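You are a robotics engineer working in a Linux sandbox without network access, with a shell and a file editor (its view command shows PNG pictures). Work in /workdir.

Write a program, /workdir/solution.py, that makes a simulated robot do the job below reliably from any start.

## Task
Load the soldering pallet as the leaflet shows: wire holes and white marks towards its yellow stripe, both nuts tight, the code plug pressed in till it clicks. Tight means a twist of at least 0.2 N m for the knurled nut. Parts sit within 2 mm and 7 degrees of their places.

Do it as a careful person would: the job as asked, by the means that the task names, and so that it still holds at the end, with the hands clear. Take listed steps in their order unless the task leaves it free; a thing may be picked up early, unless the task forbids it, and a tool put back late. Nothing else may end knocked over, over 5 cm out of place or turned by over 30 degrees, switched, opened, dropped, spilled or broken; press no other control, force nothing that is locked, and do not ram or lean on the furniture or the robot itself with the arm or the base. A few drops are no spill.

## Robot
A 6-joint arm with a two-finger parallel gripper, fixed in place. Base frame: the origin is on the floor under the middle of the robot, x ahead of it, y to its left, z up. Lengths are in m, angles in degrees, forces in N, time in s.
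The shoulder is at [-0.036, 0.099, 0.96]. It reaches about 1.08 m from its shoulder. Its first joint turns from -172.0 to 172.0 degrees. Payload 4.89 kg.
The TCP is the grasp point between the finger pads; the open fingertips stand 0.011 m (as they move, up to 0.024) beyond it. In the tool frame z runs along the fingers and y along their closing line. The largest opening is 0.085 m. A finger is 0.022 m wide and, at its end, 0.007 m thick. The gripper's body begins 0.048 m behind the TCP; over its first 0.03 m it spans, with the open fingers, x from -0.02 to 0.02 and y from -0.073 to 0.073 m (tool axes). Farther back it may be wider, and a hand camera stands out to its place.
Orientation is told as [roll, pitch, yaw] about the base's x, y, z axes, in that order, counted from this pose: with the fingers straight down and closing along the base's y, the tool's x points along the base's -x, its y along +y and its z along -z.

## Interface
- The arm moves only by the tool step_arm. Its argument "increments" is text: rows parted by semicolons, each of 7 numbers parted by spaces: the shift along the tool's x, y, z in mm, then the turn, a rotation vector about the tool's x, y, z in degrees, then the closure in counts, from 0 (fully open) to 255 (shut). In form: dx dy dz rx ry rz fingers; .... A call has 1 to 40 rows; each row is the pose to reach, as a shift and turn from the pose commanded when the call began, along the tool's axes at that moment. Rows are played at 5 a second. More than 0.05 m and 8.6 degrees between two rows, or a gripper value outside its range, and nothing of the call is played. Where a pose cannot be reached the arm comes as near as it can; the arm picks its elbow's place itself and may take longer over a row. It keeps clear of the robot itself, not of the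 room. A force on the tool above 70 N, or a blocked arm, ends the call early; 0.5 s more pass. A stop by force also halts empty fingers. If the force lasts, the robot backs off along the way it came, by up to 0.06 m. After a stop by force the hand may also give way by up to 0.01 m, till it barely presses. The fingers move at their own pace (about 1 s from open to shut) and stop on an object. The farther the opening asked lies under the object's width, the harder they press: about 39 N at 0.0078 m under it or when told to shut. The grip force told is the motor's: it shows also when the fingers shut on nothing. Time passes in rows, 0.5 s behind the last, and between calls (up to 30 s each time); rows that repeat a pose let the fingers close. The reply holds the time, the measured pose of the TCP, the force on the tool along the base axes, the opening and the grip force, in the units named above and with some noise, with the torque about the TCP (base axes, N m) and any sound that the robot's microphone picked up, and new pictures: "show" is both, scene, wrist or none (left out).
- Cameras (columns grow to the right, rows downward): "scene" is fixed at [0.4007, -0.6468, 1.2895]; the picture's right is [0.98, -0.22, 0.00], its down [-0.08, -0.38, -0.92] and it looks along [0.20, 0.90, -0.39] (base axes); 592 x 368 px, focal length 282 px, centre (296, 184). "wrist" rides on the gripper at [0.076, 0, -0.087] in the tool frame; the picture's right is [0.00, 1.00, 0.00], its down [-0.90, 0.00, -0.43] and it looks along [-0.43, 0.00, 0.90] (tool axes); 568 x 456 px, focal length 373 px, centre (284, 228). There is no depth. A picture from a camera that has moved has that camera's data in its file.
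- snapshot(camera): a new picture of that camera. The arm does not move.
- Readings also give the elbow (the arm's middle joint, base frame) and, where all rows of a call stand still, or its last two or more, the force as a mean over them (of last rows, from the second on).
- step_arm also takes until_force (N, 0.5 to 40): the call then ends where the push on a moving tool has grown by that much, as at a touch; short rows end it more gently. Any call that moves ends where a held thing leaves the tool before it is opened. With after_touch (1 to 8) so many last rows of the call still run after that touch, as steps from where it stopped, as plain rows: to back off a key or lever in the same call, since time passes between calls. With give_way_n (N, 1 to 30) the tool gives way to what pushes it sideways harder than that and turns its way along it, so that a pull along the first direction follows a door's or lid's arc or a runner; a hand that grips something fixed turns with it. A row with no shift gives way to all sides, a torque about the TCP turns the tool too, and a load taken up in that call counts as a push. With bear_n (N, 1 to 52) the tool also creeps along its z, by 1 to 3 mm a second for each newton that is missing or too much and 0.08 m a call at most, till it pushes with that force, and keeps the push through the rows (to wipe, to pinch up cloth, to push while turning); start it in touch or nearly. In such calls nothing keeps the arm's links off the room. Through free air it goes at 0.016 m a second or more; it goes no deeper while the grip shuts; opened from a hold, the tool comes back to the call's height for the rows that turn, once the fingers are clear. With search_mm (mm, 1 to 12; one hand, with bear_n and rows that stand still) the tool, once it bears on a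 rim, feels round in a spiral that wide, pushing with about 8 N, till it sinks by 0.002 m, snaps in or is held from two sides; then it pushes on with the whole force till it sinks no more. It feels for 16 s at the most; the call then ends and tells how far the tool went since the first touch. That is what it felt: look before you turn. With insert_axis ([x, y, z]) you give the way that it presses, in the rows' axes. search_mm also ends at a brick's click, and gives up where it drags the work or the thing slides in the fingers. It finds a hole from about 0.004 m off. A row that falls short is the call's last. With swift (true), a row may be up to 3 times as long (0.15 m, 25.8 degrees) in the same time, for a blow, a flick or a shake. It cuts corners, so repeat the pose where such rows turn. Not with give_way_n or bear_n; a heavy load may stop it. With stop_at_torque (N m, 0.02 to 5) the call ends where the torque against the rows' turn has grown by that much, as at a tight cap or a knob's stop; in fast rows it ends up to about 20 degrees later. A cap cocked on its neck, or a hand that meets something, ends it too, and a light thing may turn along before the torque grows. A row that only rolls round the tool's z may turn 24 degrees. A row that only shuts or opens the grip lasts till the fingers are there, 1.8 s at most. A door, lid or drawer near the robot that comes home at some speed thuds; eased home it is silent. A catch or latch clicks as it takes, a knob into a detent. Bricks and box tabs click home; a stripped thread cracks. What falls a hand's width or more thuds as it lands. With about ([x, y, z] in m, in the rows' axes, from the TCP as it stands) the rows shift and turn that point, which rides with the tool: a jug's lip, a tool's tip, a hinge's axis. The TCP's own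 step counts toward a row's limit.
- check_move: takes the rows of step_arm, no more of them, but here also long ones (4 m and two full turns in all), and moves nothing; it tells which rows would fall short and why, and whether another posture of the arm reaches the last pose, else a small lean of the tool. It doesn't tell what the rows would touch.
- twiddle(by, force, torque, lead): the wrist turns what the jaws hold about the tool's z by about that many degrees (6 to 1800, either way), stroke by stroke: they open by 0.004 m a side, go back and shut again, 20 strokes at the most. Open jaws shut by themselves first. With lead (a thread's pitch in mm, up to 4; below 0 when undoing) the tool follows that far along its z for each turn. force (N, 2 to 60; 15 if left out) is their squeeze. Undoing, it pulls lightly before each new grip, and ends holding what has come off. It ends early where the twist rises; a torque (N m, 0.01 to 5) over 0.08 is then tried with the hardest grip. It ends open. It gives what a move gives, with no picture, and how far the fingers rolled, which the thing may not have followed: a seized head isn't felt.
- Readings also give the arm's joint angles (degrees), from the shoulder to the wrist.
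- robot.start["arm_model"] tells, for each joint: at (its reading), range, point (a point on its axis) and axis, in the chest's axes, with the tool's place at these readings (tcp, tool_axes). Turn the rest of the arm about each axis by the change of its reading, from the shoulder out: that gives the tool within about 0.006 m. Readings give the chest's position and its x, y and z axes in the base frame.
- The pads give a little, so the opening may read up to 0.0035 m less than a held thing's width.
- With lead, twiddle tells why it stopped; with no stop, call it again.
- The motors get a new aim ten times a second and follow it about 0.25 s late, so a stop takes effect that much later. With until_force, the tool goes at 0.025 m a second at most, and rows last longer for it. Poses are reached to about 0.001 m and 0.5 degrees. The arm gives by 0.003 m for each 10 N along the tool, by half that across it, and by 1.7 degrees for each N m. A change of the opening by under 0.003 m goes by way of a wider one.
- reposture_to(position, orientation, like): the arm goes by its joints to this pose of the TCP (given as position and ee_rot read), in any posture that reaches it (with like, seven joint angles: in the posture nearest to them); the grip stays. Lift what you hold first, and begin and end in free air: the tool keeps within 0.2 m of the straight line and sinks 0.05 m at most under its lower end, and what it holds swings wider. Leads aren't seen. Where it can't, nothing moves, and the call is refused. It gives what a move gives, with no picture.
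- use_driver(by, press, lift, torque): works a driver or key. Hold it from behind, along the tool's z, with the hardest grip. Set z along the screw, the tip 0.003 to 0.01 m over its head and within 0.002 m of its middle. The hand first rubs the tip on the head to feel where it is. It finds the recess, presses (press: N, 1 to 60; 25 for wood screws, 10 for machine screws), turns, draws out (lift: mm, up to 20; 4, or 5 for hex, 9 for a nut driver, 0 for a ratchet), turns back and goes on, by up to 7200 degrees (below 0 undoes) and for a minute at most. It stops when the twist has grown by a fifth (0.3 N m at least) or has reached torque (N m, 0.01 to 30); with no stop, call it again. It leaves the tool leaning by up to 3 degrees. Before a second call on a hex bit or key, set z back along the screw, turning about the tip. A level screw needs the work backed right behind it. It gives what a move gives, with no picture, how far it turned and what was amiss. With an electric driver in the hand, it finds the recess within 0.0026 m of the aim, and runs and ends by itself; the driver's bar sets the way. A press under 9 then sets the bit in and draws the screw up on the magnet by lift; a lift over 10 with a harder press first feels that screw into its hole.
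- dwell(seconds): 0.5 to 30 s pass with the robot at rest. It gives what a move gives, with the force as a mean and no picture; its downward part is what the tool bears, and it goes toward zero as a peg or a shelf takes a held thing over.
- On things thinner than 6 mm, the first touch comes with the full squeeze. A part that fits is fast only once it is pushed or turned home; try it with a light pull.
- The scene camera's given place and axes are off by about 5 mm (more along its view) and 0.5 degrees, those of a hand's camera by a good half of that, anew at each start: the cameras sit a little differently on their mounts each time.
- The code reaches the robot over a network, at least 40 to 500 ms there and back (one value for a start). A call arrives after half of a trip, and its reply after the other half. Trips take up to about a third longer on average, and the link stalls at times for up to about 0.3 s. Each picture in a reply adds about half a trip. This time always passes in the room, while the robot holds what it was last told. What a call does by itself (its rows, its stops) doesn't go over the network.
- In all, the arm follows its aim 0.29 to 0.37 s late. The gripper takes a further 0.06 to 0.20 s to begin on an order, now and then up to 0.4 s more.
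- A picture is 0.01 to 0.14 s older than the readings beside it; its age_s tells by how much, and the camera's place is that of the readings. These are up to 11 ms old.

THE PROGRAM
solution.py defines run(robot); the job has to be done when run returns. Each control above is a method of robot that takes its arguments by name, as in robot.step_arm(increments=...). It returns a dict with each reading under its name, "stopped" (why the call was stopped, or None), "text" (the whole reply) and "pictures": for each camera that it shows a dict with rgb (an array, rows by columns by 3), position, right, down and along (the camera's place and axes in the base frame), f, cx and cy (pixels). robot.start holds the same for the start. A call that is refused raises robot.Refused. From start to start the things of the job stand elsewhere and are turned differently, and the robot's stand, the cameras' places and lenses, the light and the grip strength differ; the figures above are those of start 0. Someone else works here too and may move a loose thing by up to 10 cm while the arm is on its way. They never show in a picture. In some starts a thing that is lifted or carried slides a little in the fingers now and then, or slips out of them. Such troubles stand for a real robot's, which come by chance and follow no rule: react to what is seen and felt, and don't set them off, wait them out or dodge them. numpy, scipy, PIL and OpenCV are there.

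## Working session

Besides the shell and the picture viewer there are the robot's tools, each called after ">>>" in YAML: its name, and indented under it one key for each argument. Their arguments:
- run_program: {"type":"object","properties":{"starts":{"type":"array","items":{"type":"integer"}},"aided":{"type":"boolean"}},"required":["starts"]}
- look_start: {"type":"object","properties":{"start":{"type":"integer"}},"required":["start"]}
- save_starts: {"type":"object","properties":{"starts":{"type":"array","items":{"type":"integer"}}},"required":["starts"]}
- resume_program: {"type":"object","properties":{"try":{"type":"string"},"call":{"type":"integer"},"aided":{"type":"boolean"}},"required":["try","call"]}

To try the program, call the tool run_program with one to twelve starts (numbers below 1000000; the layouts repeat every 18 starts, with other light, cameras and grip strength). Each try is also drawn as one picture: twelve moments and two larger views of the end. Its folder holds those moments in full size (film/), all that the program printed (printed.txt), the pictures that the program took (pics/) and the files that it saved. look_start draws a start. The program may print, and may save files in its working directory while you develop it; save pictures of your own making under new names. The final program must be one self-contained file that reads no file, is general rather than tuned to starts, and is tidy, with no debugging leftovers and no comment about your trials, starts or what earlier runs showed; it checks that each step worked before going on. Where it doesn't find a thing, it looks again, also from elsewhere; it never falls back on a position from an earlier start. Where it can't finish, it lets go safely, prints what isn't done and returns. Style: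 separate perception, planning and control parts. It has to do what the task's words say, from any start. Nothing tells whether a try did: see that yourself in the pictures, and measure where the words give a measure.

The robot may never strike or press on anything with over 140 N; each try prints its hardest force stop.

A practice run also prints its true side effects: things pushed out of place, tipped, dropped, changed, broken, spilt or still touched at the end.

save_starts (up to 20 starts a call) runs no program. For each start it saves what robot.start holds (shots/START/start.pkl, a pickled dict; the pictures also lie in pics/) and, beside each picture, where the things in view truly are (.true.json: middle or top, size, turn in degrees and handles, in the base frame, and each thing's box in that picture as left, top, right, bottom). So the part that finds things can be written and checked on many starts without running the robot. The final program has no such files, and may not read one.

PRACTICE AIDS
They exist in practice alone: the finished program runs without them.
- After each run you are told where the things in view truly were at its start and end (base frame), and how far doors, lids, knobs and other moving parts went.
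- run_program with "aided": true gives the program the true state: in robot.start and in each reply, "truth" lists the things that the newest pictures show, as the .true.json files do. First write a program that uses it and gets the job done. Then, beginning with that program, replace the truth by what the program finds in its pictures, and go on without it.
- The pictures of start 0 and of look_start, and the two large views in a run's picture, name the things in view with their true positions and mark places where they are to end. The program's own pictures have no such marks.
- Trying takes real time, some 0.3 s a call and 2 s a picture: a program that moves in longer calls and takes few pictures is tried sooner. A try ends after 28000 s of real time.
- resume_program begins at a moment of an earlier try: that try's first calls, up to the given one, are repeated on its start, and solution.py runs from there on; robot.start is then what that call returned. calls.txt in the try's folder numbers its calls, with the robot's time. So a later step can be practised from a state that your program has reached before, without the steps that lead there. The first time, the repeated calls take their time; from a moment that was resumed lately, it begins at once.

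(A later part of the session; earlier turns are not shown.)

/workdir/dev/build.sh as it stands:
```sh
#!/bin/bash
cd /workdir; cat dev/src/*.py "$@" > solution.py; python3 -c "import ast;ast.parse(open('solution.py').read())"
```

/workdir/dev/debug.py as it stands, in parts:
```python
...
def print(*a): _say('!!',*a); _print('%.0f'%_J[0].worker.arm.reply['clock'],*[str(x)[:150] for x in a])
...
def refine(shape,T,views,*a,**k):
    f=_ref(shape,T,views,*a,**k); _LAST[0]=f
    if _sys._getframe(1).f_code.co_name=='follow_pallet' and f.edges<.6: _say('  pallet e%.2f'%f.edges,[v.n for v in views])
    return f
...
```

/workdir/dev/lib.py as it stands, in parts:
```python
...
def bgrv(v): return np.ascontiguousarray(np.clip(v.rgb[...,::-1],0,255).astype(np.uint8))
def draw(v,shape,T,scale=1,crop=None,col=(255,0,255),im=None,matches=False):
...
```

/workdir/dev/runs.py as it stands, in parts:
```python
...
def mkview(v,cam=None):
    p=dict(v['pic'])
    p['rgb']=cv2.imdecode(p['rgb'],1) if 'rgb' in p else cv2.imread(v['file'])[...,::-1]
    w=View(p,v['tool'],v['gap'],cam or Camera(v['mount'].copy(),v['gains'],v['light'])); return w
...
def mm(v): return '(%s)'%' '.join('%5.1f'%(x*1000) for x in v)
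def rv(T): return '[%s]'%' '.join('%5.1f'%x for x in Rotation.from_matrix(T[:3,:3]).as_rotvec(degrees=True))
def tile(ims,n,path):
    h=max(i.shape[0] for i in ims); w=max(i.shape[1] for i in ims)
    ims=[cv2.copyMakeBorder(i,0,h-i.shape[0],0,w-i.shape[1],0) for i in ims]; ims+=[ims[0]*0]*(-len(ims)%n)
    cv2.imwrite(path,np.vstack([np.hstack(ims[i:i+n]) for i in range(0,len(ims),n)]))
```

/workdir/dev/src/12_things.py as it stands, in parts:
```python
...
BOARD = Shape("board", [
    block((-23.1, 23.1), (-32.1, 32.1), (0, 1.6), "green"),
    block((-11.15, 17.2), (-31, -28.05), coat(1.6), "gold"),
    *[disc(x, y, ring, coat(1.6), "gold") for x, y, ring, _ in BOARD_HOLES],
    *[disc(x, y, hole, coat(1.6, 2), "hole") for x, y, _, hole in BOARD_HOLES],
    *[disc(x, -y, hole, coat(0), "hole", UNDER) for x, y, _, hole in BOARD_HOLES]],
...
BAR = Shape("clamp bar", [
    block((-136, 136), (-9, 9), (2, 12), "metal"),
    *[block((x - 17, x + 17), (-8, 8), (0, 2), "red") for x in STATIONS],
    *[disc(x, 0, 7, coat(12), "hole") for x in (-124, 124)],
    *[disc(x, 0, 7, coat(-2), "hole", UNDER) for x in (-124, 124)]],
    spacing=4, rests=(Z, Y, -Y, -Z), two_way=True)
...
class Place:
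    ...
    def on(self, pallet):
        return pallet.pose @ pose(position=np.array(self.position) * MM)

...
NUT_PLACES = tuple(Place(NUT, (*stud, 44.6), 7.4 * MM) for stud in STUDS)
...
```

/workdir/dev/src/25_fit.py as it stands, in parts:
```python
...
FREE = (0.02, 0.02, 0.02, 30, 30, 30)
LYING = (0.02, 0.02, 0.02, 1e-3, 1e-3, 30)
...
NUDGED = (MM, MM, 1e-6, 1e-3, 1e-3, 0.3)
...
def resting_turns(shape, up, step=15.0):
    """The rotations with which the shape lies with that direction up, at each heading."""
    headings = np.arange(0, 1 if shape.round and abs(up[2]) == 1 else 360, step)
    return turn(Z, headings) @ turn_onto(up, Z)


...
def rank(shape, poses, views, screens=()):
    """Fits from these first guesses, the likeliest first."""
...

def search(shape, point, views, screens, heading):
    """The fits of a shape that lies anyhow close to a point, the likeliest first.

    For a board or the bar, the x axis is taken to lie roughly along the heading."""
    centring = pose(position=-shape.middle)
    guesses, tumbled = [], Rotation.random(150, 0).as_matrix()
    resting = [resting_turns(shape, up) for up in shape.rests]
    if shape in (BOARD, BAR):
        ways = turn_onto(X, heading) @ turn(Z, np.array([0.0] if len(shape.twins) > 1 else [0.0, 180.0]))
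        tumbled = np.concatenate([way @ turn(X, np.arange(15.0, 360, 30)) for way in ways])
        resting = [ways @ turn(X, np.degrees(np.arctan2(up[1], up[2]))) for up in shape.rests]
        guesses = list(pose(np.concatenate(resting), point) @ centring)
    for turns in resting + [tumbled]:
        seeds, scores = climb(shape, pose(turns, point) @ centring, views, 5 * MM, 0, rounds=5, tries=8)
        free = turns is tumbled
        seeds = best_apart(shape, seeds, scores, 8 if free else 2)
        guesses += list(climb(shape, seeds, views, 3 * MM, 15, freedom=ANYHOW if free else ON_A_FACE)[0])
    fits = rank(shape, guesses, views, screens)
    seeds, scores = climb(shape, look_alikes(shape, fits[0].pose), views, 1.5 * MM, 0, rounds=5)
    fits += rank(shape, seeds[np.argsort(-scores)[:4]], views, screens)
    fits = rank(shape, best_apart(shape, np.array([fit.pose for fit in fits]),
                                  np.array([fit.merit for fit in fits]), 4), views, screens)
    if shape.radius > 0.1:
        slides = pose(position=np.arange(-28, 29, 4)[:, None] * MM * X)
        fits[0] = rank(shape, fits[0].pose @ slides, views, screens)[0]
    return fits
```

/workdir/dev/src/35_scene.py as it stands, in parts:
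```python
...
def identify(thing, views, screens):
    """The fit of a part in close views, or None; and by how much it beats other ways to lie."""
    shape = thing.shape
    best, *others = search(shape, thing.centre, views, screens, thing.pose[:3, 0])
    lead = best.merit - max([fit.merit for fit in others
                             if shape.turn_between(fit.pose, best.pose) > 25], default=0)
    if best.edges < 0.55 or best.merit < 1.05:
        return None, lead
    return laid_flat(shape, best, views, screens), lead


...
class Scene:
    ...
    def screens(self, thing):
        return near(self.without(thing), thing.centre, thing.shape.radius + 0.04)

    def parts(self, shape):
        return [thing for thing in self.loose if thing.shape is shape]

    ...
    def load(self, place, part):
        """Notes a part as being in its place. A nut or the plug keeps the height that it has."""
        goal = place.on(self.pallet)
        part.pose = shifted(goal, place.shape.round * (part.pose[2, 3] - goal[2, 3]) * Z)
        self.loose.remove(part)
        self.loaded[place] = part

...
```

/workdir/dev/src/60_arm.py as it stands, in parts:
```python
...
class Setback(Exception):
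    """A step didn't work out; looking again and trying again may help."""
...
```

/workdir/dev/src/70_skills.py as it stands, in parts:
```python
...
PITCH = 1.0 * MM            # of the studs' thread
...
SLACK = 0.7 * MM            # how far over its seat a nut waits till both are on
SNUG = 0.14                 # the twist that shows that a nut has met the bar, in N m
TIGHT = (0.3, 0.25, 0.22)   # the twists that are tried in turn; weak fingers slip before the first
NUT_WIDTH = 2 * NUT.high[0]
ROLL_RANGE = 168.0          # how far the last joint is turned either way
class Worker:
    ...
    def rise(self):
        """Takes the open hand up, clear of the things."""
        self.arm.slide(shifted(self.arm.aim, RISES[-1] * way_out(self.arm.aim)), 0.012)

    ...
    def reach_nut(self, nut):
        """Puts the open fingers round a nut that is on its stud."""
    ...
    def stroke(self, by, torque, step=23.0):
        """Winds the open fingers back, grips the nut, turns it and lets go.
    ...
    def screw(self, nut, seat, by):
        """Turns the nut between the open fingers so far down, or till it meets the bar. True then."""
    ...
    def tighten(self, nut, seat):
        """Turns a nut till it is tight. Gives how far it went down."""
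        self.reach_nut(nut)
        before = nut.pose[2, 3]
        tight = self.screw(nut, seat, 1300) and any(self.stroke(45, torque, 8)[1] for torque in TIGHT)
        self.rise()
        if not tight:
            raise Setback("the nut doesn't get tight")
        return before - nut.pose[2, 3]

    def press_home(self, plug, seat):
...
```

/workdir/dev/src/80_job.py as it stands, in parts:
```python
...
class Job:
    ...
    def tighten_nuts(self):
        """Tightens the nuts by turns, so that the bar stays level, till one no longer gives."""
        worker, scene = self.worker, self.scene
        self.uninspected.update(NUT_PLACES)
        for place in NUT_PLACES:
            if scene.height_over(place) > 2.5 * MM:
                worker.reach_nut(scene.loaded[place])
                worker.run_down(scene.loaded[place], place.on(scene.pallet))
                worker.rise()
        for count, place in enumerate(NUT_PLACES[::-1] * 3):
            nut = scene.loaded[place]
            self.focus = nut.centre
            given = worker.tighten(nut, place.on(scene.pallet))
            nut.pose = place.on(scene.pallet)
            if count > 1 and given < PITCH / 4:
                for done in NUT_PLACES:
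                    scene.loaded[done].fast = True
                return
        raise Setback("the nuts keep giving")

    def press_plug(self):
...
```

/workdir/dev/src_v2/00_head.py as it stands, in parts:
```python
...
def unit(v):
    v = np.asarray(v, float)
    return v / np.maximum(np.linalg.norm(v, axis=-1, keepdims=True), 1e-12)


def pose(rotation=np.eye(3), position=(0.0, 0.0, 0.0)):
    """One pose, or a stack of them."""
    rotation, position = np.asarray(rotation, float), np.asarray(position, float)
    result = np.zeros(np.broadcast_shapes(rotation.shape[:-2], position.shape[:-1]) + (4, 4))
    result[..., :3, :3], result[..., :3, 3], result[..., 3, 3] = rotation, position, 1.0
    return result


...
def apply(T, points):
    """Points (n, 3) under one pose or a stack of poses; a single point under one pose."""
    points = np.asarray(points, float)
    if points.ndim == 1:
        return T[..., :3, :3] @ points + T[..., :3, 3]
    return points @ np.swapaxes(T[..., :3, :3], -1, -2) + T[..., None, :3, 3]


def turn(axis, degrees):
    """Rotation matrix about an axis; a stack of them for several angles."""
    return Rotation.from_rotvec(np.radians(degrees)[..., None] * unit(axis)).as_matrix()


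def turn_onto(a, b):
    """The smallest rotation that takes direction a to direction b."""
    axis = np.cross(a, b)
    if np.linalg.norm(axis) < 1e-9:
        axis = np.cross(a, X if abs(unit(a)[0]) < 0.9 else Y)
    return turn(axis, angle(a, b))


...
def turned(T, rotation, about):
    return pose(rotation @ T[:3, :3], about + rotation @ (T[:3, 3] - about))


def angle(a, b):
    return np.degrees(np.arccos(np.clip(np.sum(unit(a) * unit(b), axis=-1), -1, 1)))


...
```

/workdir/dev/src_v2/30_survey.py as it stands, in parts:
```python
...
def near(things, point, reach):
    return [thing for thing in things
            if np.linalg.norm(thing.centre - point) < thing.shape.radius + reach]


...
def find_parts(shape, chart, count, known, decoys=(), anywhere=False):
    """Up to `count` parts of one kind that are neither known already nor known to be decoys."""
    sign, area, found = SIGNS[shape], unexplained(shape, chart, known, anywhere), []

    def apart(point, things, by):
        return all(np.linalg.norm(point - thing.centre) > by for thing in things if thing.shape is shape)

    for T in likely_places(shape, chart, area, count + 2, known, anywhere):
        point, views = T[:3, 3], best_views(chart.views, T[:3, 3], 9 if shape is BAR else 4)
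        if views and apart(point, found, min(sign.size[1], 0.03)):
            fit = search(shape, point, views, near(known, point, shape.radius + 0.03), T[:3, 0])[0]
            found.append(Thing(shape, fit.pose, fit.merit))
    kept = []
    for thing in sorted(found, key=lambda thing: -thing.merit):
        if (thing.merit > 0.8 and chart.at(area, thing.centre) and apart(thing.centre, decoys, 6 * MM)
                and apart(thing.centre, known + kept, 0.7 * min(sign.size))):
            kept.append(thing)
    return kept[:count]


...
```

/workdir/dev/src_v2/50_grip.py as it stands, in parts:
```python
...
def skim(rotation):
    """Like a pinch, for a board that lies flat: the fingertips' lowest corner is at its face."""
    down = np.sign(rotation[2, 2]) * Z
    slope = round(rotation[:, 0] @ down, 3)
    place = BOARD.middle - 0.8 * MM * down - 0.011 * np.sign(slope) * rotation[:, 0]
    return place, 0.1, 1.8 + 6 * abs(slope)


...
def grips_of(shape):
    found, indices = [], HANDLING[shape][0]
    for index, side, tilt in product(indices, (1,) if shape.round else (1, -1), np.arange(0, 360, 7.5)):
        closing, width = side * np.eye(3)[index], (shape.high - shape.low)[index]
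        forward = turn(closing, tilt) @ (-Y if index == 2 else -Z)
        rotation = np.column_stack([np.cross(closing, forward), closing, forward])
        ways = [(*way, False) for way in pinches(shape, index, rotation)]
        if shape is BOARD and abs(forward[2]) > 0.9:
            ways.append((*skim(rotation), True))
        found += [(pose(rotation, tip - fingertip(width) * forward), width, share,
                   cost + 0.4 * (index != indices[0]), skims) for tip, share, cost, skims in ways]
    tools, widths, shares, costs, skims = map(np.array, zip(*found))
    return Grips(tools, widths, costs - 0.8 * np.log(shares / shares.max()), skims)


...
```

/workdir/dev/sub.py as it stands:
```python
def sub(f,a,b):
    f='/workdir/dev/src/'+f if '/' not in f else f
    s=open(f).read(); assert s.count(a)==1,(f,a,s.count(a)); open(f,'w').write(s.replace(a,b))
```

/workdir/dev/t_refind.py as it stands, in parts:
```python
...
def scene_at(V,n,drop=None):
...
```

```bash
cd /workdir; cat > dev/nutlog.py <<'EOF'
import sys,re
for r in sys.argv[1:]:
    print('==',r); out=''
    for l in open('/workdir/runs/%s/log.txt'%r):
        m=re.search(r"spin \['(-?\d+)'(?:, '(\d+)')?\] ([\d.]+) rolled (-?\d+).*F\[(.*?)\].*T (\S+) grip (\d+) (.*)",l)
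        if m:
            F=[float(x) for x in m[5].split(',')]; big=max(map(abs,F[:2]))>5
            out+=' %s@%s:%s%s%s'%(m[3][1:],m[2],m[4],'S' if 'stopped' in m[8] else '(T%s)'%m[6] if abs(float(m[6]))>.12 else '','!F%.0f'%max(map(abs,F[:2])) if big else ''); g=m[7]
        elif 'truth [' in l:
            ns=sorted(re.findall(r"'nut', ([\d.]+), ([\d.]+), (-?\d+)",l)); out+=' ['+','.join('%s:%s/%s'%(a[2:4],b[3:],c) for a,b,c in ns)+']'
        elif re.search('LADDER|BREAK|started|!! Set|pallet moved',l): out+=('\n' if 'pallet' not in l else ' ')+' '.join(l.split()[1:])[:60].replace('pallet moved','pm')
    print(out,'grip',g)
EOF
python3 dev/nutlog.py 014_start{6,14,22,29,40}; grep -v -E "in hand|eased" runs/014_start4/log.txt | sed -n '/identify clamp/,/identify knurled/p' | cut -c1-170 | head -32
```

```text
== 014_start6
 pm (1.1 1.5 -0.0) [-0.0 -0.0 0.1]
!! Setback: the knurled nut has slipped out of the fingers. [55:95/16]
started True [55:9/72] .14@23:321 .14@23:321 .14@23:321 .14@23:320 .14@23:321 [55:85/-89] pm (-0.5 -0.3 0.0) [-0.0 0.0 0.3] [31:96/-25]
started True [31:9/24] .14@23:318 .14@23:318 .14@23:317 .14@23:317 .14@23:317 [31:85/-122] pm (0.5 -0.7 0.0) [-0.0 -0.0 -0.1] .14@23:325 .14@23:50S [31:84/-131]
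LADDER .16@2:6S [31:84/-136] .2@2:9S .2@8:4S .2@23:10S [31:84/-154] .24@2:4S .24@8:3S .24@23:11S [31:84/-167] .28@2:6S .28@8:36S .28@23:34S [31:84/-173] .33@2:28S .33@8:40(T0.19) .33@23:40 [31:84/-176] .4@2:40(T0.15) .4@8:40(T0.13) .4@23:40(T0.17) [31:84/-179] pm (1.1 -1.0 -0.0) [0.0 0.0 -0.4] .14@23:136S [55:85/135]
LADDER .16@2:14S [55:85/121] .2@2:37S .2@8:6S .2@23:9S [55:85/71] .24@2:14S .24@8:10S .24@23:11S [55:85/38] .28@2:12S .28@8:10S .28@23:8S [55:85/31] .33@2:40(T0.16) .33@8:4S .33@23:40(T0.17) [55:85/16] .4@2:40(T0.18) .4@8:40(T0.17) .4@23:40(T0.22) [55:85/16] grip 23
== 014_start14
 pm (-1.5 3.0 -0.0) [0.0 -0.0 -0.2] pm (0.3 0.2 0.0) [-0.0 -0.0 0.0] pm (-0.2 -0.2 0.0) [-0.0 -0.0 -0.0] [40:96/128]
started True [40:9/175] .14@23:318 .14@23:318 .14@23:318 .14@23:318 .14@23:318 [40:85/30] [16:95/-151]
started True [16:9/-103] .14@23:320 .14@23:319 .14@23:319 .14@23:319 .14@23:319 [16:85/103] .14@23:325 .14@23:45S [16:84/100]
LADDER .16@2:3S [16:84/97] .2@2:11S .2@8:4S .2@23:7S [16:84/74] .24@2:5S .24@8:3S .24@23:33S [16:84/70] .28@2:40(T0.18) .28@8:22S .28@23:40 [16:84/67] .33@2:40 .33@8:40(T0.15) .33@23:40 [16:84/65] .14@23:190S [40:85/-144]
LADDER .16@2:16S [40:85/-160] .2@2:19S .2@8:5S .2@23:28S [40:85/147] .24@2:4S .24@8:4S .24@23:9S [40:85/131] .28@2:6S .28@8:40 .28@23:40 [40:85/130] .33@2:40 .33@8:40 .33@23:40 [40:85/130] .14@23:27S [16:84/65] .3@8:45 .25@8:12S [16:84/65]
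BREAKAWAY .1@2:-6S [16:84/65] .15@2:-2S [16:84/65] .2@2:-2S [16:84/65] .25@2:-2S [16:84/65] .3@2:-30(T-0.16) [16:84/66] grip 23
== 014_start22
 pm (-3.6 -0.7 0.0) [-0.0 -0.0 -0.0] [55:96/57]
started True [55:9/100] .14@23:318 .14@23:319 .14@23:319 .14@23:319 .14@23:319 [55:85/-50] [31:96/-62]
started True [31:9/-22] .14@23:317!F5 .14@23:317 .14@23:318 .14@23:318 .14@23:318 [31:85/-166] pm (0.2 0.5 -0.0) [-0.0 -0.0 0.4] .14@23:325 .14@23:57S [31:84/163]
LADDER .16@2:1S [31:84/163] .2@2:1S .2@8:2S .2@23:4S [31:84/155] .24@2:4S .24@8:2S .24@23:4S [31:84/146] .28@2:5S .28@8:2S .28@23:4S [31:84/145] .33@2:29S .33@8:40(T0.18) .33@23:40 [31:84/142] .4@2:40(T0.21) .4@8:40 .4@23:40 [31:84/140] .14@23:149S [55:85/163]
LADDER .16@2:11S [55:85/152] .2@2:40(T0.16) .2@8:15S .2@23:13S [55:85/101] .24@2:14S .24@8:5S .24@23:15S [55:85/67] .28@2:6S .28@8:11S .28@23:7S [55:85/43] .33@2:7S .33@8:7S .33@23:39(T0.27) [55:85/40] .4@2:40(T0.22) .4@8:39(T0.25) .4@23:39(T0.16) [55:85/40] .14@23:2S [31:84/140] .3@8:21S [31:84/140]
BREAKAWAY .1@2:-0S [31:84/140] .15@2:-0S [31:84/140] .2@2:-0S [31:84/140] .25@2:-22S [31:84/141] .3@2:-30(T-0.17) [31:84/141] grip 28
== 014_start29
 pm (2.5 1.0 0.0) [-0.0 -0.0 -0.3]
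!! Setback: the board has slipped out of the fingers. pm (-0.5 -0.2 -0.0) [0.0 0.0 0.1] pm (0.7 -0.4 -0.0) [0.0 -0.0 -0.0] [45:96/-72]
started True [45:9/-33] .14@23:317 .14@23:318 .14@23:317 .14@23:318 .14@23:318 [45:85/-176] [21:95/-34,45:85/-176]
started True [21:9/21,45:85/-176] .14@23:321 .14@23:320 .14@23:321 .14@23:320 .14@23:320 [21:85/-139,45:85/-176] pm (0.5 -0.6 -0.0) [0.0 -0.0 -0.0] .14@23:325 .14@23:43S [21:84/-137,45:85/-176]
LADDER .16@2:13S [21:84/-145,45:85/-176] .2@2:12S .2@8:4S .2@23:5S [21:84/-166,45:85/-176] .24@2:4S .24@8:3S .24@23:7S [21:84/180,45:85/-176] .28@2:6S .28@8:2S .28@23:40 [21:84/178,45:85/-176] .33@2:40 .33@8:39(T0.23) .33@23:40 [21:84/176,45:85/-176] .14@23:152S [21:84/176,45:85/47]
LADDER .16@2:25S [21:84/176,45:85/23] .2@2:36S .2@8:7S .2@23:9S [21:84/176,45:85/-28] .24@2:19S .24@8:4S .24@23:11S [21:84/176,45:85/-62] .28@2:6S .28@8:11S .28@23:40 [21:84/176,45:85/-72] .33@2:40 .33@8:40 .33@23:39 [21:84/176,45:85/-72] .14@23:3S [21:84/176,45:85/-72] .3@8:44 .25@8:17S [21:84/176,45:85/-72]
BREAKAWAY .1@2:-0S [21:84/176,45:85/-72] .15@2:-0S [21:84/176,45:85/-72] .2@2:-0S [21:84/176,45:85/-72] .25@2:-1S [21:84/176,45:85/-72] .3@2:-30(T-0.22) [21:84/177,45:85/-73] grip 24
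== 014_start40
 pm (1.4 -0.4 0.0) [-0.0 0.0 -0.2] pm (0.4 -0.0 0.0) [-0.0 -0.0 0.0] [55:96/55]
started True [55:9/98] .14@23:320 .14@23:320 .14@23:319 .14@23:319 .14@23:319 [55:85/-58] pm (-0.0 -1.4 0.0) [-0.0 0.0 0.5] [31:93/-75,55:85/-58]
started True [31:9/-34,55:85/-58] .14@23:317 .14@23:317 .14@23:317 .14@23:317 .14@23:318 [31:85/179,55:85/-58] pm (0.9 -1.3 -0.0) [-0.0 -0.0 -0.5] .14@23:325 .14@23:50S [31:84/168,55:85/-59]
LADDER .16@2:4S [31:84/165,55:85/-59] .2@2:12S .2@8:6S .2@23:4S [31:84/144,55:85/-59] .24@2:5S .24@8:4S .24@23:5S [31:84/131,55:85/-59] .28@2:3S .28@8:3S .28@23:6S [31:84/119,55:85/-58] .33@2:6S .33@8:2S .33@23:40(T0.15) [31:84/117,55:85/-59] .4@2:40 .4@8:40(T0.27) .4@23:40(T0.17) [31:84/114,55:85/-59] pm (0.0 -1.0 -0.0) [-0.0 -0.0 -0.3] .14@23:145S [55:85/155]
LADDER .16@2:2S [55:85/153] .2@2:31S .2@8:3S .2@23:6S [55:85/113] .24@2:10S .24@8:6S .24@23:13S [55:85/84] .28@2:6S .28@8:8S .28@23:14S [55:85/57] .33@2:5S .33@8:5S .33@23:40(T0.15) [55:85/51] .4@2:40 .4@8:40 .4@23:40(T0.13) [55:85/51] .14@23:1S [31:84/114,55:85/51] .3@8:16S [31:84/114,55:85/51]
BREAKAWAY .1@2:-0S [31:84/114,55:85/51] .15@2:-0S [31:84/114,55:85/51] .2@2:-0S [31:84/115,55:85/51] .25@2:-1S [31:84/115,55:85/51] .3@2:-2S [31:84/115,55:85/51] grip 29
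   254 identify clamp bar v[38, 39, 40] lead -0.01 NONE  true:(-0.1 0.0 -0.0) tilt 0/3 yaw 0.0/-180.0
   254 !! Setback: the clamp bar is not where it was thought to be.
   277 stock v43-46 nut:1.78 nut:1.69 terminal:1.93 terminal:1.59 terminal:1.49 relay:1.40 relay:1.31 relay:1.30 plug:1.40 bar:1.27 missing []
   294 identify clamp bar v[47, 48, 49] lead 0.21 NONE  true:(182.2 135.8 13.6) tilt 0/9 yaw 0.0/-87.2
   294 !! Setback: the clamp bar is not where it was thought to be.
   304   pallet moved (0.3 -0.6 0.0) [0.0 0.0 0.1]
   321 stock v52-55 nut:1.78 nut:1.69 terminal:1.93 terminal:1.59 terminal:1.49 relay:1.40 relay:1.31 relay:1.30 plug:1.40 bar:0.96 missing []
   342 identify clamp bar v[56, 57, 58] lead 0.20 e0.72 a0.69 at (-43.9 -197.0 20.9) tilt 0  true:(-0.0 -0.1 -0.1) tilt 0/0 yaw 0.0/0.0
   342  pick D  c1.2 w18 tip(0.0 0.0 4.2) tilt 0>0 play 7/4
   360 !! Setback: the fingers didn't close on the clamp bar as they should.
   381   GONE clamp bar [64, 65, 62, 63] e0.01 a-0.89 view 0.88 (-1.9 0.0 -0.0)  true:(16.0 53.9 -0.1) tilt 0/0 yaw 3.0/0.0
   381 stock v62-65 nut:1.78 nut:1.69 terminal:1.93 terminal:1.59 terminal:1.49 relay:1.40 relay:1.31 relay:1.30 plug:1.40 bar:1.77 missing []
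   402 identify clamp bar v[66, 67, 68] lead 0.15 e0.71 a0.68 at (-60.3 -251.1 20.8) tilt 0  true:(-0.4 -0.3 -0.2) tilt 0/0 yaw 3.0/-176.9
   402  pick D  c1.2 w18 tip(0.0 0.0 4.2) tilt 0>0 play 7/4
   422  lifted gap 18.1 grip 17
   432  over off(0.1 0.1 20.6) [-0.3 -0.4 -0.0] F[1.3, 0.0, -1.7] gap 18.1
   436   touch touch_down off(0.1 -0.6 0.1) [-0.3 -0.1 -0.0] F[0.1, -0.1, 0.3] gap 18.1 short 3.2 
   436  let go off(0.1 -0.6 0.1) [-0.3 -0.1 -0.0] F[0.1, -0.1, 0.3] gap 18.1
   440  in place clamp bar v[72] e0.86 a0.97 w0.80 (1.3 -0.4 0.0) [-0.0 0.0 -0.0]  true:(1.0 -0.2 -0.4) tilt 0/0 yaw 90.0/-90.0
   452  in place clamp bar v[73, 74, 75] e0.65 a0.61 w0.89 (0.3 -0.8 0.3) [-1.2 -0.0 -0.0]  true:(0.9 -0.4 -0.4) tilt 0/0 yaw 90.0/-90.0
   465 identify knurled nut v[76, 77, 78] lead 0.36 e0.81 a0.92 at (-102.5 -154.4 5.7) tilt 0  true:(0.4 0.2 -0.3) tilt 0/0 yaw -34.0/14.0
```

```bash
cd /workdir/dev; export OMP_NUM_THREADS=1 OPENBLAS_NUM_THREADS=1; python3 - <<'EOF'
from t_refind import *
V=load('014_start4'); sc,cam=scene_at(V,40); vs=[mkview(V[i],cam) for i in (38,39,40)]
bar=sc.parts(BAR)[0]; print(mm(bar.centre),rv(bar.pose))
fits=search(BAR,bar.centre,vs,sc.screens(bar),bar.pose[:3,0])
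for f in fits: print('%.2f e%.2f a%.2f'%(f.merit,f.edges,f.area),mm(apply(f.pose,BAR.middle)),rv(f.pose))
for v in vs:
    f=refine(BAR,fits[0].pose,[v],NUDGED,sc.screens(bar)); print('e%.2f a%.2f'%(f.edges,f.area))
tile([draw(v,BAR,fits[0].pose) for v in vs]+[bgrv(vs[0])],2,'/workdir/view/a.png')
EOF
grep -h "identify clamp" ../runs/01[2-4]*/log.txt | grep -o -E "lead \S+ e\S+ a\S+" | tr '\n' ';'
```

```text
(580.9 238.0 761.0) [  0.0  -4.8 -179.9]
1.18 e0.43 a0.75 (577.7 239.5 768.2) [  0.2  63.7 -168.3]
1.20 e0.41 a0.76 (578.9 238.4 764.6) [ -0.2  56.5 170.9]
0.98 e0.38 a0.72 (580.7 236.1 760.8) [ -0.4 -102.8 -147.6]
0.86 e0.29 a0.58 (577.5 239.4 765.9) [  0.4 -142.9 109.4]
e0.47 a0.84
e0.38 a0.88
e0.63 a0.58
lead 0.31 e0.93 a0.64;lead 0.31 e0.79 a0.28;lead 0.38 e0.88 a0.66;lead 0.43 e0.91 a0.70;lead 0.38 e0.85 a0.72;lead 0.41 e0.92 a0.71;lead 0.37 e0.89 a0.69;lead 0.47 e0.93 a0.66;lead 0.47 e0.81 a0.60;lead 0.33 e0.86 a0.72;lead 0.16 e0.77 a0.70;lead 0.23 e0.79 a0.68;lead 0.26 e0.79 a0.70;lead 0.37 e0.87 a0.67;lead 0.41 e0.86 a0.70;lead 0.25 e0.83 a0.65;lead 0.43 e0.93 a0.72;lead 0.35 e0.84 a0.65;lead 0.47 e0.91 a0.68;lead 0.20 e0.72 a0.69;lead 0.15 e0.71 a0.68;lead 0.12 e0.78 a0.66;lead 0.19 e0.76 a0.68;
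```

View /workdir/view/a.png

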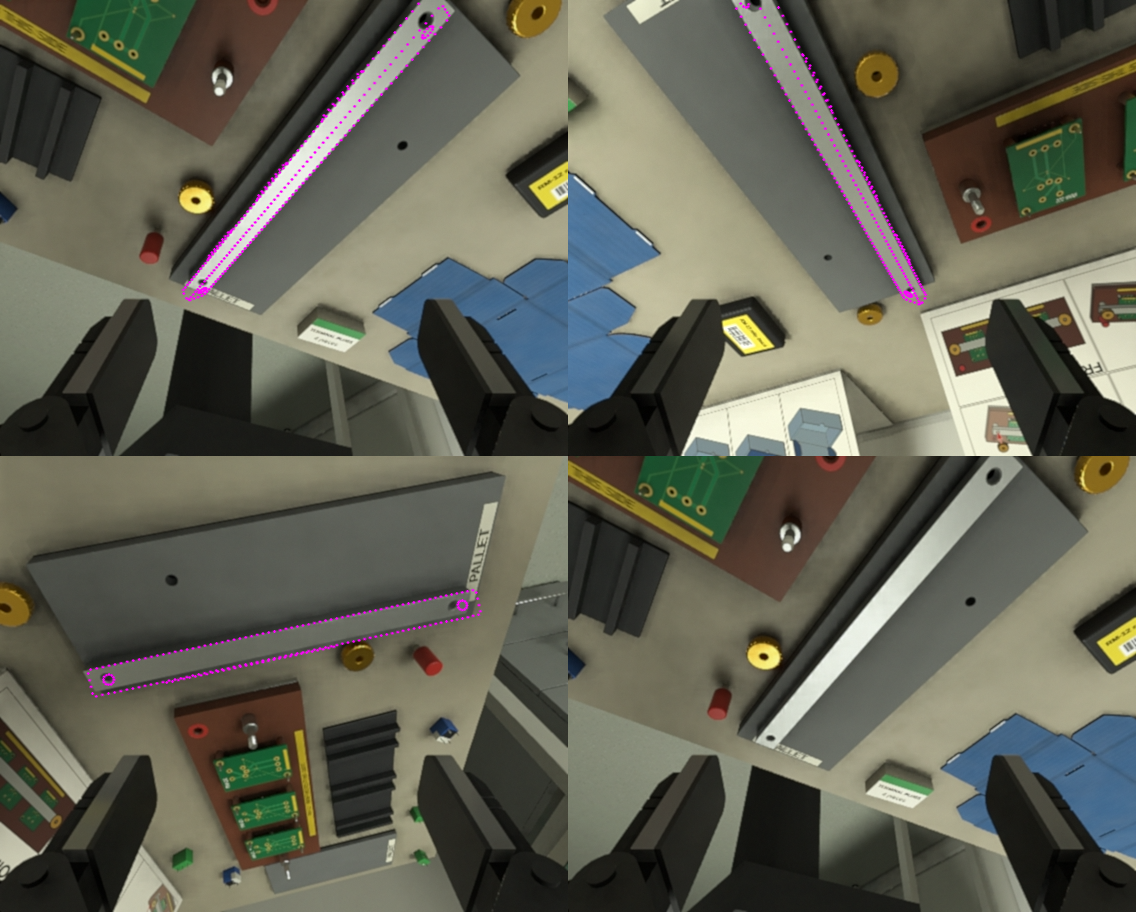

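```bash
cd /workdir/dev; export OMP_NUM_THREADS=1 OPENBLAS_NUM_THREADS=1; python3 - <<'EOF'
from t_refind import *
V=load('014_start4'); sc,cam=scene_at(V,40); vs=[mkview(V[i],cam) for i in (38,39,40)]
bar=sc.parts(BAR)[0]; S=sc.screens(bar); print([(t.shape.name,mm(t.centre)) for t in S])
flat=turned(bar.pose,turn_onto(bar.pose[:3,2],Z),bar.centre)
for n,T in (('prior',bar.pose),('flat',flat)):
  for sp in (FREE,LYING,NUDGED):
    f=refine(BAR,T,vs,sp,S); print(n,'e%.2f a%.2f sh %.4f'%(f.edges,f.area,f.shown),mm(apply(f.pose,BAR.middle)),rv(f.pose))
for f in rank(BAR,[flat,bar.pose],vs,S): print('%.2f e%.2f a%.2f'%(f.merit,f.edges,f.area),mm(apply(f.pose,BAR.middle)),rv(f.pose))
r0=rank
def rank2(shape,poses,views,screens=()):
    fs=r0(shape,poses,views,screens); print('rank',' | '.join('%.2f e%.2f a%.2f t%.0f z%.1f'%(f.merit,f.edges,f.area,angle(f.pose[:3,2],Z),apply(f.pose,BAR.middle)[2]*1000) for f in fs[:9])); return fs
search.__globals__['rank']=rank2
search(BAR,bar.centre,vs,S,bar.pose[:3,0])
EOF
```

```text
[('pallet', '(625.0 435.0 766.0)'), ('leaflet', '(876.1 436.9 871.5)'), ('clamp parts block', '(574.7 210.0 747.5)'), ('board rest', '(512.6 473.5 746.5)'), ('plug carton', '(442.0  75.3 748.0)'), ('board case', '(704.9  60.2 748.5)'), ('knurled nut', '(521.7 280.3 746.4)'), ('knurled nut', '(745.1 183.1 745.8)'), ('code plug', '(467.0 289.2 756.7)'), ('board', '(625.0 435.0 771.8)'), ('board', '(625.0 363.0 771.8)')]
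prior e0.66 a0.68 sh 0.0140 (581.2 237.9 761.2) [ -0.1   2.2 180.0]
prior e0.64 a0.69 sh 0.0139 (580.9 237.8 761.2) [ -0.0   4.8 179.9]
prior e0.67 a0.69 sh 0.0139 (580.9 237.7 761.0) [ -0.0   4.8 179.9]
flat e0.66 a0.68 sh 0.0140 (581.1 237.9 761.1) [ -0.1   1.9 180.0]
flat e0.69 a0.68 sh 0.0140 (580.9 237.9 761.0) [ -0.0   0.0 180.0]
flat e0.70 a0.68 sh 0.0140 (580.9 237.9 761.0) [ -0.0   0.0 180.0]
1.39 e0.66 a0.68 (581.1 237.9 761.1) [ -0.1   1.9 180.0]
1.38 e0.66 a0.68 (581.2 237.9 761.2) [ -0.1   2.2 180.0]
rank 1.25 e0.44 a0.81 t41 z767.8 | 1.23 e0.40 a0.82 t41 z767.0 | 1.19 e0.41 a0.79 t41 z766.5 | 1.19 e0.42 a0.76 t37 z764.6 | 1.19 e0.43 a0.75 t40 z765.0 | 1.18 e0.39 a0.79 t37 z767.4 | 1.15 e0.36 a0.78 t37 z767.6 | 1.11 e0.40 a0.71 t40 z764.4 | 1.01 e0.39 a0.73 t70 z761.1
rank 1.19 e0.43 a0.76 t41 z768.2 | 1.18 e0.42 a0.76 t41 z768.2 | 1.17 e0.41 a0.76 t37 z764.6 | 1.17 e0.41 a0.76 t37 z764.6
rank 1.21 e0.44 a0.75 t41 z768.2 | 1.20 e0.41 a0.76 t37 z764.6 | 0.98 e0.38 a0.72 t70 z760.8 | 0.86 e0.29 a0.58 t105 z765.9
rank 1.18 e0.43 a0.75 t41 z768.2 | 1.16 e0.41 a0.74 t41 z768.2 | 1.16 e0.40 a0.75 t41 z768.2 | 1.15 e0.42 a0.73 t41 z768.2 | 1.15 e0.42 a0.73 t41 z768.2 | 1.13 e0.39 a0.73 t41 z768.2 | 1.12 e0.40 a0.73 t41 z768.2 | 1.10 e0.38 a0.72 t41 z768.3 | 1.09 e0.37 a0.71 t41 z768.3
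```

```bash
cd /workdir/dev; export OMP_NUM_THREADS=1 OPENBLAS_NUM_THREADS=1; cat > tmp.py <<'EOF'
from sub import sub
sub('25_fit.py','''def search(shape, point, views, screens, heading):
    """The fits of a shape that lies anyhow close to a point, the likeliest first.

    For a board or the bar, the x axis is taken to lie roughly along the heading."""
    centring = pose(position=-shape.middle)
    guesses, tumbled = [], Rotation.random(150, 0).as_matrix()
    resting = [resting_turns(shape, up) for up in shape.rests]
    if shape in (BOARD, BAR):
        ways = turn_onto(X, heading) @ turn(Z, np.array([0.0] if len(shape.twins) > 1 else [0.0, 180.0]))
''','''def search(shape, rough, views, screens):
    """The fits of a shape that lies anyhow close to a rough pose, the likeliest first.

    For a board or the bar, the rough pose also tells along which line the x axis lies."""
    point, centring = apply(rough, shape.middle), pose(position=-shape.middle)
    guesses, tumbled = [rough], Rotation.random(150, 0).as_matrix()
    resting = [resting_turns(shape, up) for up in shape.rests]
    if shape in (BOARD, BAR):
        across = unit(np.cross(Z, rough[:3, 0]))
        level = np.column_stack([rough[:3, 0], across, np.cross(rough[:3, 0], across)])
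        ways = level @ turn(Z, np.array([0.0] if shape is BAR else [0.0, 180.0]))
''')
sub('25_fit.py','guesses = list(pose(np.concatenate(resting), point) @ centring)','guesses += list(pose(np.concatenate(resting), point) @ centring)')
sub('30_survey.py','''            fit = search(shape, point, views, near(known, point, shape.radius + 0.03), T[:3, 0])[0]
''','''            rough = T @ pose(position=-shape.middle)
            fit = search(shape, rough, views, near(known, point, shape.radius + 0.03))[0]
''')
sub('35_scene.py','search(shape, thing.centre, views, screens, thing.pose[:3, 0])','search(shape, thing.pose, views, screens)')
sub('50_grip.py','''    """Like a pinch, for a board that lies flat: the fingertips' lowest corner is at its face."""
    down = np.sign(rotation[2, 2]) * Z
    slope = round(rotation[:, 0] @ down, 3)
''','''    """Like a pinch, for a board that lies flat: the fingertips' lowest corner is at its face.

    The tool has to lean a little for that, as upright fingertips ride up onto the board."""
    down = np.sign(rotation[2, 2]) * Z
    slope = rotation[:, 0] @ down
''')
sub('50_grip.py','abs(forward[2]) > 0.9:','0.96 < abs(forward[2]) < 0.995:')
sub('50_grip.py','return place, 0.1, 1.8 + 6 * abs(slope)','return place, 0.1, 1.0 + 8 * abs(slope)')
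sub('70_skills.py','''        """Turns a nut till it is tight. Gives how far it went down."""
        self.reach_nut(nut)
        before = nut.pose[2, 3]
        tight = self.screw(nut, seat, 1300) and any(self.stroke(45, torque, 8)[1] for torque in TIGHT)
        self.rise()
        if not tight:
            raise Setback("the nut doesn't get tight")
        return before - nut.pose[2, 3]
''','''        """Turns a nut home. If the fingers slip before it is firm, tests that it is tight."""
        self.reach_nut(nut)
        tight = self.screw(nut, seat, 1300) and (
            self.stroke(200, FIRM, step=8)[1] or any(self.stroke(40, TIGHT, step=8)[1] for _ in range(3)))
        self.rise()
        if not tight:
            raise Setback("the nut doesn't get tight")
        nut.pose = seat
''')
sub('70_skills.py','''SNUG = 0.14                 # the twist that shows that a nut has met the bar, in N m
TIGHT = (0.3, 0.25, 0.22)   # the twists that are tried in turn; weak fingers slip before the first
''','''SNUG, TIGHT, FIRM = 0.14, 0.22, 0.35    # twists of a nut in N m: on the bar, enough, and aimed at
''')
sub('80_job.py','''        """Tightens the nuts by turns, so that the bar stays level, till one no longer gives."""''','''        """Tightens one nut, then the other, and then the first once more."""''')
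sub('80_job.py','''        for count, place in enumerate(NUT_PLACES[::-1] * 3):
            nut = scene.loaded[place]
            self.focus = nut.centre
            given = worker.tighten(nut, place.on(scene.pallet))
            nut.pose = place.on(scene.pallet)
            if count > 1 and given < PITCH / 4:
                for done in NUT_PLACES:
                    scene.loaded[done].fast = True
                return
        raise Setback("the nuts keep giving")
''','''        for place in (NUT_PLACES[1], *NUT_PLACES):
            self.focus = scene.loaded[place].centre
            worker.tighten(scene.loaded[place], place.on(scene.pallet))
        for place in NUT_PLACES:
            scene.loaded[place].fast = True
''')
EOF
python3 tmp.py; python3 - <<'EOF'
from t_refind import *
V=load('014_start4'); sc,cam=scene_at(V,40); vs=[mkview(V[i],cam) for i in (38,39,40)]
bar=sc.parts(BAR)[0]; f,lead=identify(bar,vs,sc.screens(bar)); print(f.merit,f.edges,lead,mm(apply(f.pose,BAR.middle)),rv(f.pose))
EOF
(time python3 t_survey.py) 2>&1 | cut -c1-230
```

```text
1.3971615551148693 0.6923624153081127 0.21693561405972583 (581.1 237.9 761.0) [ -0.0   0.0 180.0]
18 pallet 4 -1 q1.52; bar 1.6; board 1.7 1.7 1.3; nut 1.9 1.6; termi 1.8 1.8 1.7; relay 1.5 1.5 1.5; plug 1.4; x>-246 y<310 2+23s 206
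19 pallet -1 2 q1.42; bar 1.4; board 1.5 1.5 1.5; nut 1.4 1.2; termi 1.8 1.6 1.6; relay 1.4 1.4 1.3; plug 1.5; x>-246 y<310 1+18s 227
20 pallet 3 0 q1.75; bar 1.7; board 1.7 1.7 1.3; nut 1.8 1.7; termi 1.9 1.9 1.8; relay 1.9 1.6 1.5; plug 1.6; x>-248 y<310 1+16s 235
21 pallet 4 2 q1.58; bar 1.7; board 1.7 1.7 1.7; nut 1.8 1.6; termi 1.8 1.8 1.6; relay 1.9 1.4 1.4; plug 1.5; x>-246 y<312 1+16s 238
22 pallet 1 -4 q1.57; bar 1.7; board 1.7 1.6 1.6; nut 1.9 1.8; termi 1.9(e7 t3) 1.8 1.6; relay 1.5 1.5 1.4; plug 1.5; x>-248 y<386 1+20s 239
23 pallet 2 1 q1.60; bar 1.9; board 1.7 1.7 1.6; nut 1.7 1.1(e1 t11); termi 1.8 1.8 1.7; relay 1.5 1.5 1.4; plug 1.3; x>-246 y<310 1+20s 239
24 pallet 3 -1 q1.66; bar 1.7; board 1.7 1.7 1.6; nut 1.8 1.8; termi 1.9 1.8 1.8; relay 1.6 1.4 1.3; plug 1.4; x>-246 y<312 1+19s 239
25 pallet 1 -0 q1.47; bar 1.6; board 1.7 1.7 1.6; nut 1.8 1.7; termi 1.9 1.8(e5 t1) 1.6; relay 1.5 1.4 1.4; plug 1.4; x>-248 y<314 1+21s 239
26 pallet 2 1 q1.56; bar 1.7; board 1.7 1.7 1.6; nut 1.8 1.6; termi 1.9 1.7 1.6; relay 1.5 1.5 1.4; plug 1.5; x>-248 y<314 2+26s 240
27 pallet 2 1 q1.69; bar 1.9; board 1.7 1.6 1.5; nut 1.8 1.7; termi 1.8 1.8 1.8; relay 1.6 1.5 1.5; plug 1.6; x>-248 y<388 2+25s 240
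28 pallet 1 5 q1.66; bar 1.9; board 1.7 1.7 1.3; nut 1.9 1.4; termi 1.9 1.9 1.9; relay 1.5 1.4 1.1(e8 t2); plug 1.6; x>-246 y<384 2+25s 240
29 pallet -0 3 q1.56; bar 1.7; board 1.7 1.7 1.7; nut 1.6 1.5(e1 t10); termi 1.8 1.6 1.6; relay 1.5 1.4 1.4; plug 1.4; x>-246 y<312 2+21s 240
30 pallet -1 1 q1.69; bar 2.0; board 1.6 1.6 1.5; nut 1.7 1.7; termi 1.9 1.9 1.8; relay 1.6 1.5 1.5; plug 1.4; x>-248 y<310 2+24s 240
31 pallet -1 2 q1.44; bar 1.6; board 1.6 1.6 1.5; nut 1.8 1.6; termi 1.9 1.8 1.7; relay 1.4 1.3 1.1(e2 t10); plug 1.2; x>-248 y<312 2+30s 240
14 pallet -3 -2 q1.56; bar 1.9; board 1.7 1.7 1.7; nut 1.7 1.6; termi 1.9 1.9 1.6(e5 t1); relay 1.5 1.4 1.4; plug 1.0; x>-248 y<360 2+26s 241
33 pallet 2 -1 q1.52; bar 1.7; board 1.8 1.7 1.7; nut 1.7 MISSING; termi 1.8 1.8 1.6; relay 1.7 1.3 1.3; plug 1.5; x>-246 y<312 2+31s 241
34 pallet 4 -0 q1.53; bar 2.0; board 1.7 1.6 1.4; nut 1.6(e1 t9) 1.6; termi 1.8 1.6 1.6; relay 1.3 1.3 1.3; plug 1.4; x>-248 y<310 2+29s 241
17 pallet -1 -2 q1.53; bar 1.0(e6 t3); board 1.7 1.7 1.7; nut 1.7 1.6; termi 1.8 1.7 1.7; relay 1.9 1.8 1.5; plug 1.5; x>-246 y<314 2+25s 241

real	7m34.188s
user	7m28.626s
sys	0m0.530s
```

```bash
cd /workdir/dev; export OMP_NUM_THREADS=1 OPENBLAS_NUM_THREADS=1; ./build.sh; python3 lint.py; awk 'length>110{print FILENAME": "FNR": "length}' src/*.py; (time timeout 560 python3 t_plan.py) 2>&1 | cut -c1-260
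```

```text
unused globals ['FRONT', 'run']
unused methods/attrs []
unknown attrs ['CELL']
long lines 1 of 2594
src/70_skills.py: 261: 112
screw terminal 18848 [6852, 4589, 4589, 7581, 7581, 3456] 1.2 2.5 146
relay 19068 [7082, 5581, 5581, 4760, 4782, 6860] 1.2 3.1 155
board 13156 [8922, 8962] 0.6 0.6 155
clamp bar 17632 [1542, 1090, 1090, 1736] 1.0 1.3 159
knurled nut 1928 [1161, 508, 924] 0.1 0.2 159
code plug 3400 [0, 1604, 1383] 0.2 0.2 159
--- 18 0 159
  board t1 D c2.1 w46 tip(0,0,-4.3) tilt1>0 play7/4 j23 5.4s
  board t1 [knurled nut A0@0 c0.2 w26 tip(-1,0,4.7) tilt4>8 play7/7 j-83] | D c1.0 w46 tip(0,0,-4.3) tilt1>0 play7/4 j17 3.7s
  nut t175 A90@15 c10.7 w26 tip(-5,0,2.6) tilt47>38 play7/7 j51 | A15@15 c1.5 w26 tip(-5,0,11.1) tilt23>52 play7/7 j28 | D c0.2 w26 tip(-0,0,4.6) tilt0>0 play7/4 j-138 5.4s
--- 19 1 175
  terminal t27 (4.1) | A0@15 c1.2 w23 tip(0,-0,7.2) tilt23>15 play7/7 j114 | D c1.3 w12 tip(0,0,8.3) tilt0>0 play7/4 j116 2.4s
  bar t90 A50@15 c5.5 w12 tip(0,-3,6.0) tilt0>40 play7/2 j20 | D c1.6 w18 tip(0,0,6.2) tilt0>0 play7/4 j-70 1.7s
--- 20 2 175
  relay t88 A20@8 c2.8 w19 tip(3,-0,11.7) tilt13>55 play7/7 j-147 | D c1.2 w19 tip(0,-0,9.4) tilt0>0 play7/2 j-51 1.6s
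  board t37 D c2.5 w64 tip(-8,0,-2.7) tilt30>7 play7/4 j-57 4.9s
--- 21 3 175
  terminal t33 A0@8 c2.0 w12 tip(9,0,11.5) tilt25>52 play7/7 j35 | D c1.3 w12 tip(0,0,8.3) tilt0>0 play7/4 j-57 1.6s
  relay t88 A20@8 c2.7 w19 tip(-4,-0,11.4) tilt14>55 play7/7 j33 | D c1.1 w19 tip(0,-0,9.4) tilt0>0 play7/2 j-59 1.5s
  nut t69 A0@15 c1.2 w26 tip(-8,0,12.5) tilt16>52 play7/7 j25 | D c0.2 w26 tip(-0,0,4.6) tilt0>0 play7/4 j-163 2.5s
--- 22 4 175
--- 23 5 175
--- 24 6 175
--- 25 7 175
  terminal t91 A15@8 c4.3 w23 tip(0,6,3.4) tilt54>23 play7/7 j55 | D c1.3 w12 tip(0,0,8.3) tilt0>0 play7/4 j107 2.1s
  bar t90 A50@15 c5.5 w12 tip(0,3,6.0) tilt0>40 play7/2 j18 | D c1.6 w18 tip(0,0,6.2) tilt0>0 play7/4 j-74 1.3s
--- 26 8 175
  terminal t20 A0@0 c1.4 w12 tip(-9,0,9.3) tilt17>38 play7/7 j123 | D c1.3 w12 tip(0,0,8.3) tilt0>0 play7/4 j-67 1.2s
  relay t0 (3.7) | A0@0 c1.3 w16 tip(0,-1,7.1) tilt23>22 play7/7 j101 | D c1.2 w19 tip(0,-0,9.4) tilt0>0 play7/2 j112 1.2s
--- 27 9 175
  board t0 [clamp bar A0@15 c1.2 w18 tip(0,0,4.2) tilt6>0 play7/7 j-7] | D c1.0 w46 tip(0,0,-4.3) tilt0>0 play7/4 j29 1.3s
  nut t178 A90@0 c11.1 w26 tip(-5,0,2.6) tilt50>38 play7/7 j-32 | A20@0 c1.4 w26 tip(-3,0,6.2) tilt45>25 play7/7 j-168 | D c0.2 w26 tip(-0,0,4.6) tilt0>0 play7/4 j-162 1.3s
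--- 28 10 175
  board t0 [knurled nut A0@8 c0.1 w26 tip(-0,0,3.0) tilt3>0 play7/7 j1] | D c1.0 w46 tip(0,0,-4.3) tilt0>0 play7/4 j21 1.8s
  nut t39 A0@0 c0.4 w26 tip(10,0,8.2) tilt9>30 play7/7 j71 | D c0.2 w26 tip(-0,0,4.6) tilt0>0 play7/4 j-163 1.3s
--- 29 11 175
--- 30 12 175
  board t0 [clamp bar A0@0 c1.3 w18 tip(0,0,4.2) tilt5>0 play7/7 j-34] | D c1.0 w46 tip(0,0,-4.3) tilt0>0 play7/4 j22 1.6s
--- 31 13 175
  terminal t3 (3.6) | A0@8 c0.9 w23 tip(0,-4,5.6) tilt11>8 play7/7 j71 | D c1.3 w12 tip(0,0,8.3) tilt0>0 play7/4 j108 2.2s
--- 14 14 175
  terminal t90 A15@8 c4.1 w23 tip(0,4,6.6) tilt38>38 play2/7 j115 | D c1.3 w12 tip(0,0,8.3) tilt0>0 play7/4 j-70 3.2s
  terminal t88 A15@8 c3.7 w23 tip(0,4,6.6) tilt36>38 play7/7 j152 | D c1.3 w12 tip(0,0,8.3) tilt0>0 play7/4 j-76 3.1s
  terminal t91 A15@8 c5.4 w23 tip(0,7,4.4) tilt46>30 play2/7 j68 | D c1.3 w12 tip(0,0,8.3) tilt0>0 play7/4 j97 2.9s
--- 33 15 175
  relay t90 A15@8 c2.8 w19 tip(-1,-0,8.9) tilt23>52 play7/7 j-147 | D c1.2 w19 tip(0,-0,9.4) tilt0>0 play7/2 j113 2.5s
  board t170 A70@8 c6.8 w64 tip(-0,0,-3.9) tilt54>50 play4/7 j22 | D c4.5 w46 SKIM tip(0,-11,3.0) tilt7>8 play7/4 j22 8.7s
--- 34 16 175
  board t1 [clamp bar A0@15 c0.9 w18 tip(6,0,2.2) tilt1>0 play7/7 j-13] | D c1.0 w46 tip(0,0,-4.3) tilt1>0 play7/4 j26 1.0s
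--- 17 17 175
  relay t91 A90@15 c8.8 w19 tip(0,-0,17.2) tilt21>22 play7/7 j120 | A10@0 c2.8 w19 tip(-1,-0,9.1) tilt30>50 play7/7 j32 | D c1.1 w19 tip(0,-0,9.4) tilt0>0 play7/2 j-62 5.5s
  relay t90 A20@0 c3.8 w19 tip(1,-0,8.7) tilt15>55 play7/7 j-32 | D c1.2 w19 tip(0,-0,9.4) tilt0>0 play7/2 j-67 3.8s
  relay t1 D c2.4 w19 tip(-1,-0,10.8) tilt16>15 play7/4 j114 1.2s
  board t0 D c3.9 w64 tip(-5,0,0.2) tilt22>22 play7/4 j-72 10.7s
  bar t66 D c3.4 w18 tip(0,0,6.2) tilt66>0 play7/4 j-66 2.3s

real	5m32.826s
user	5m30.735s
sys	0m0.344s
```

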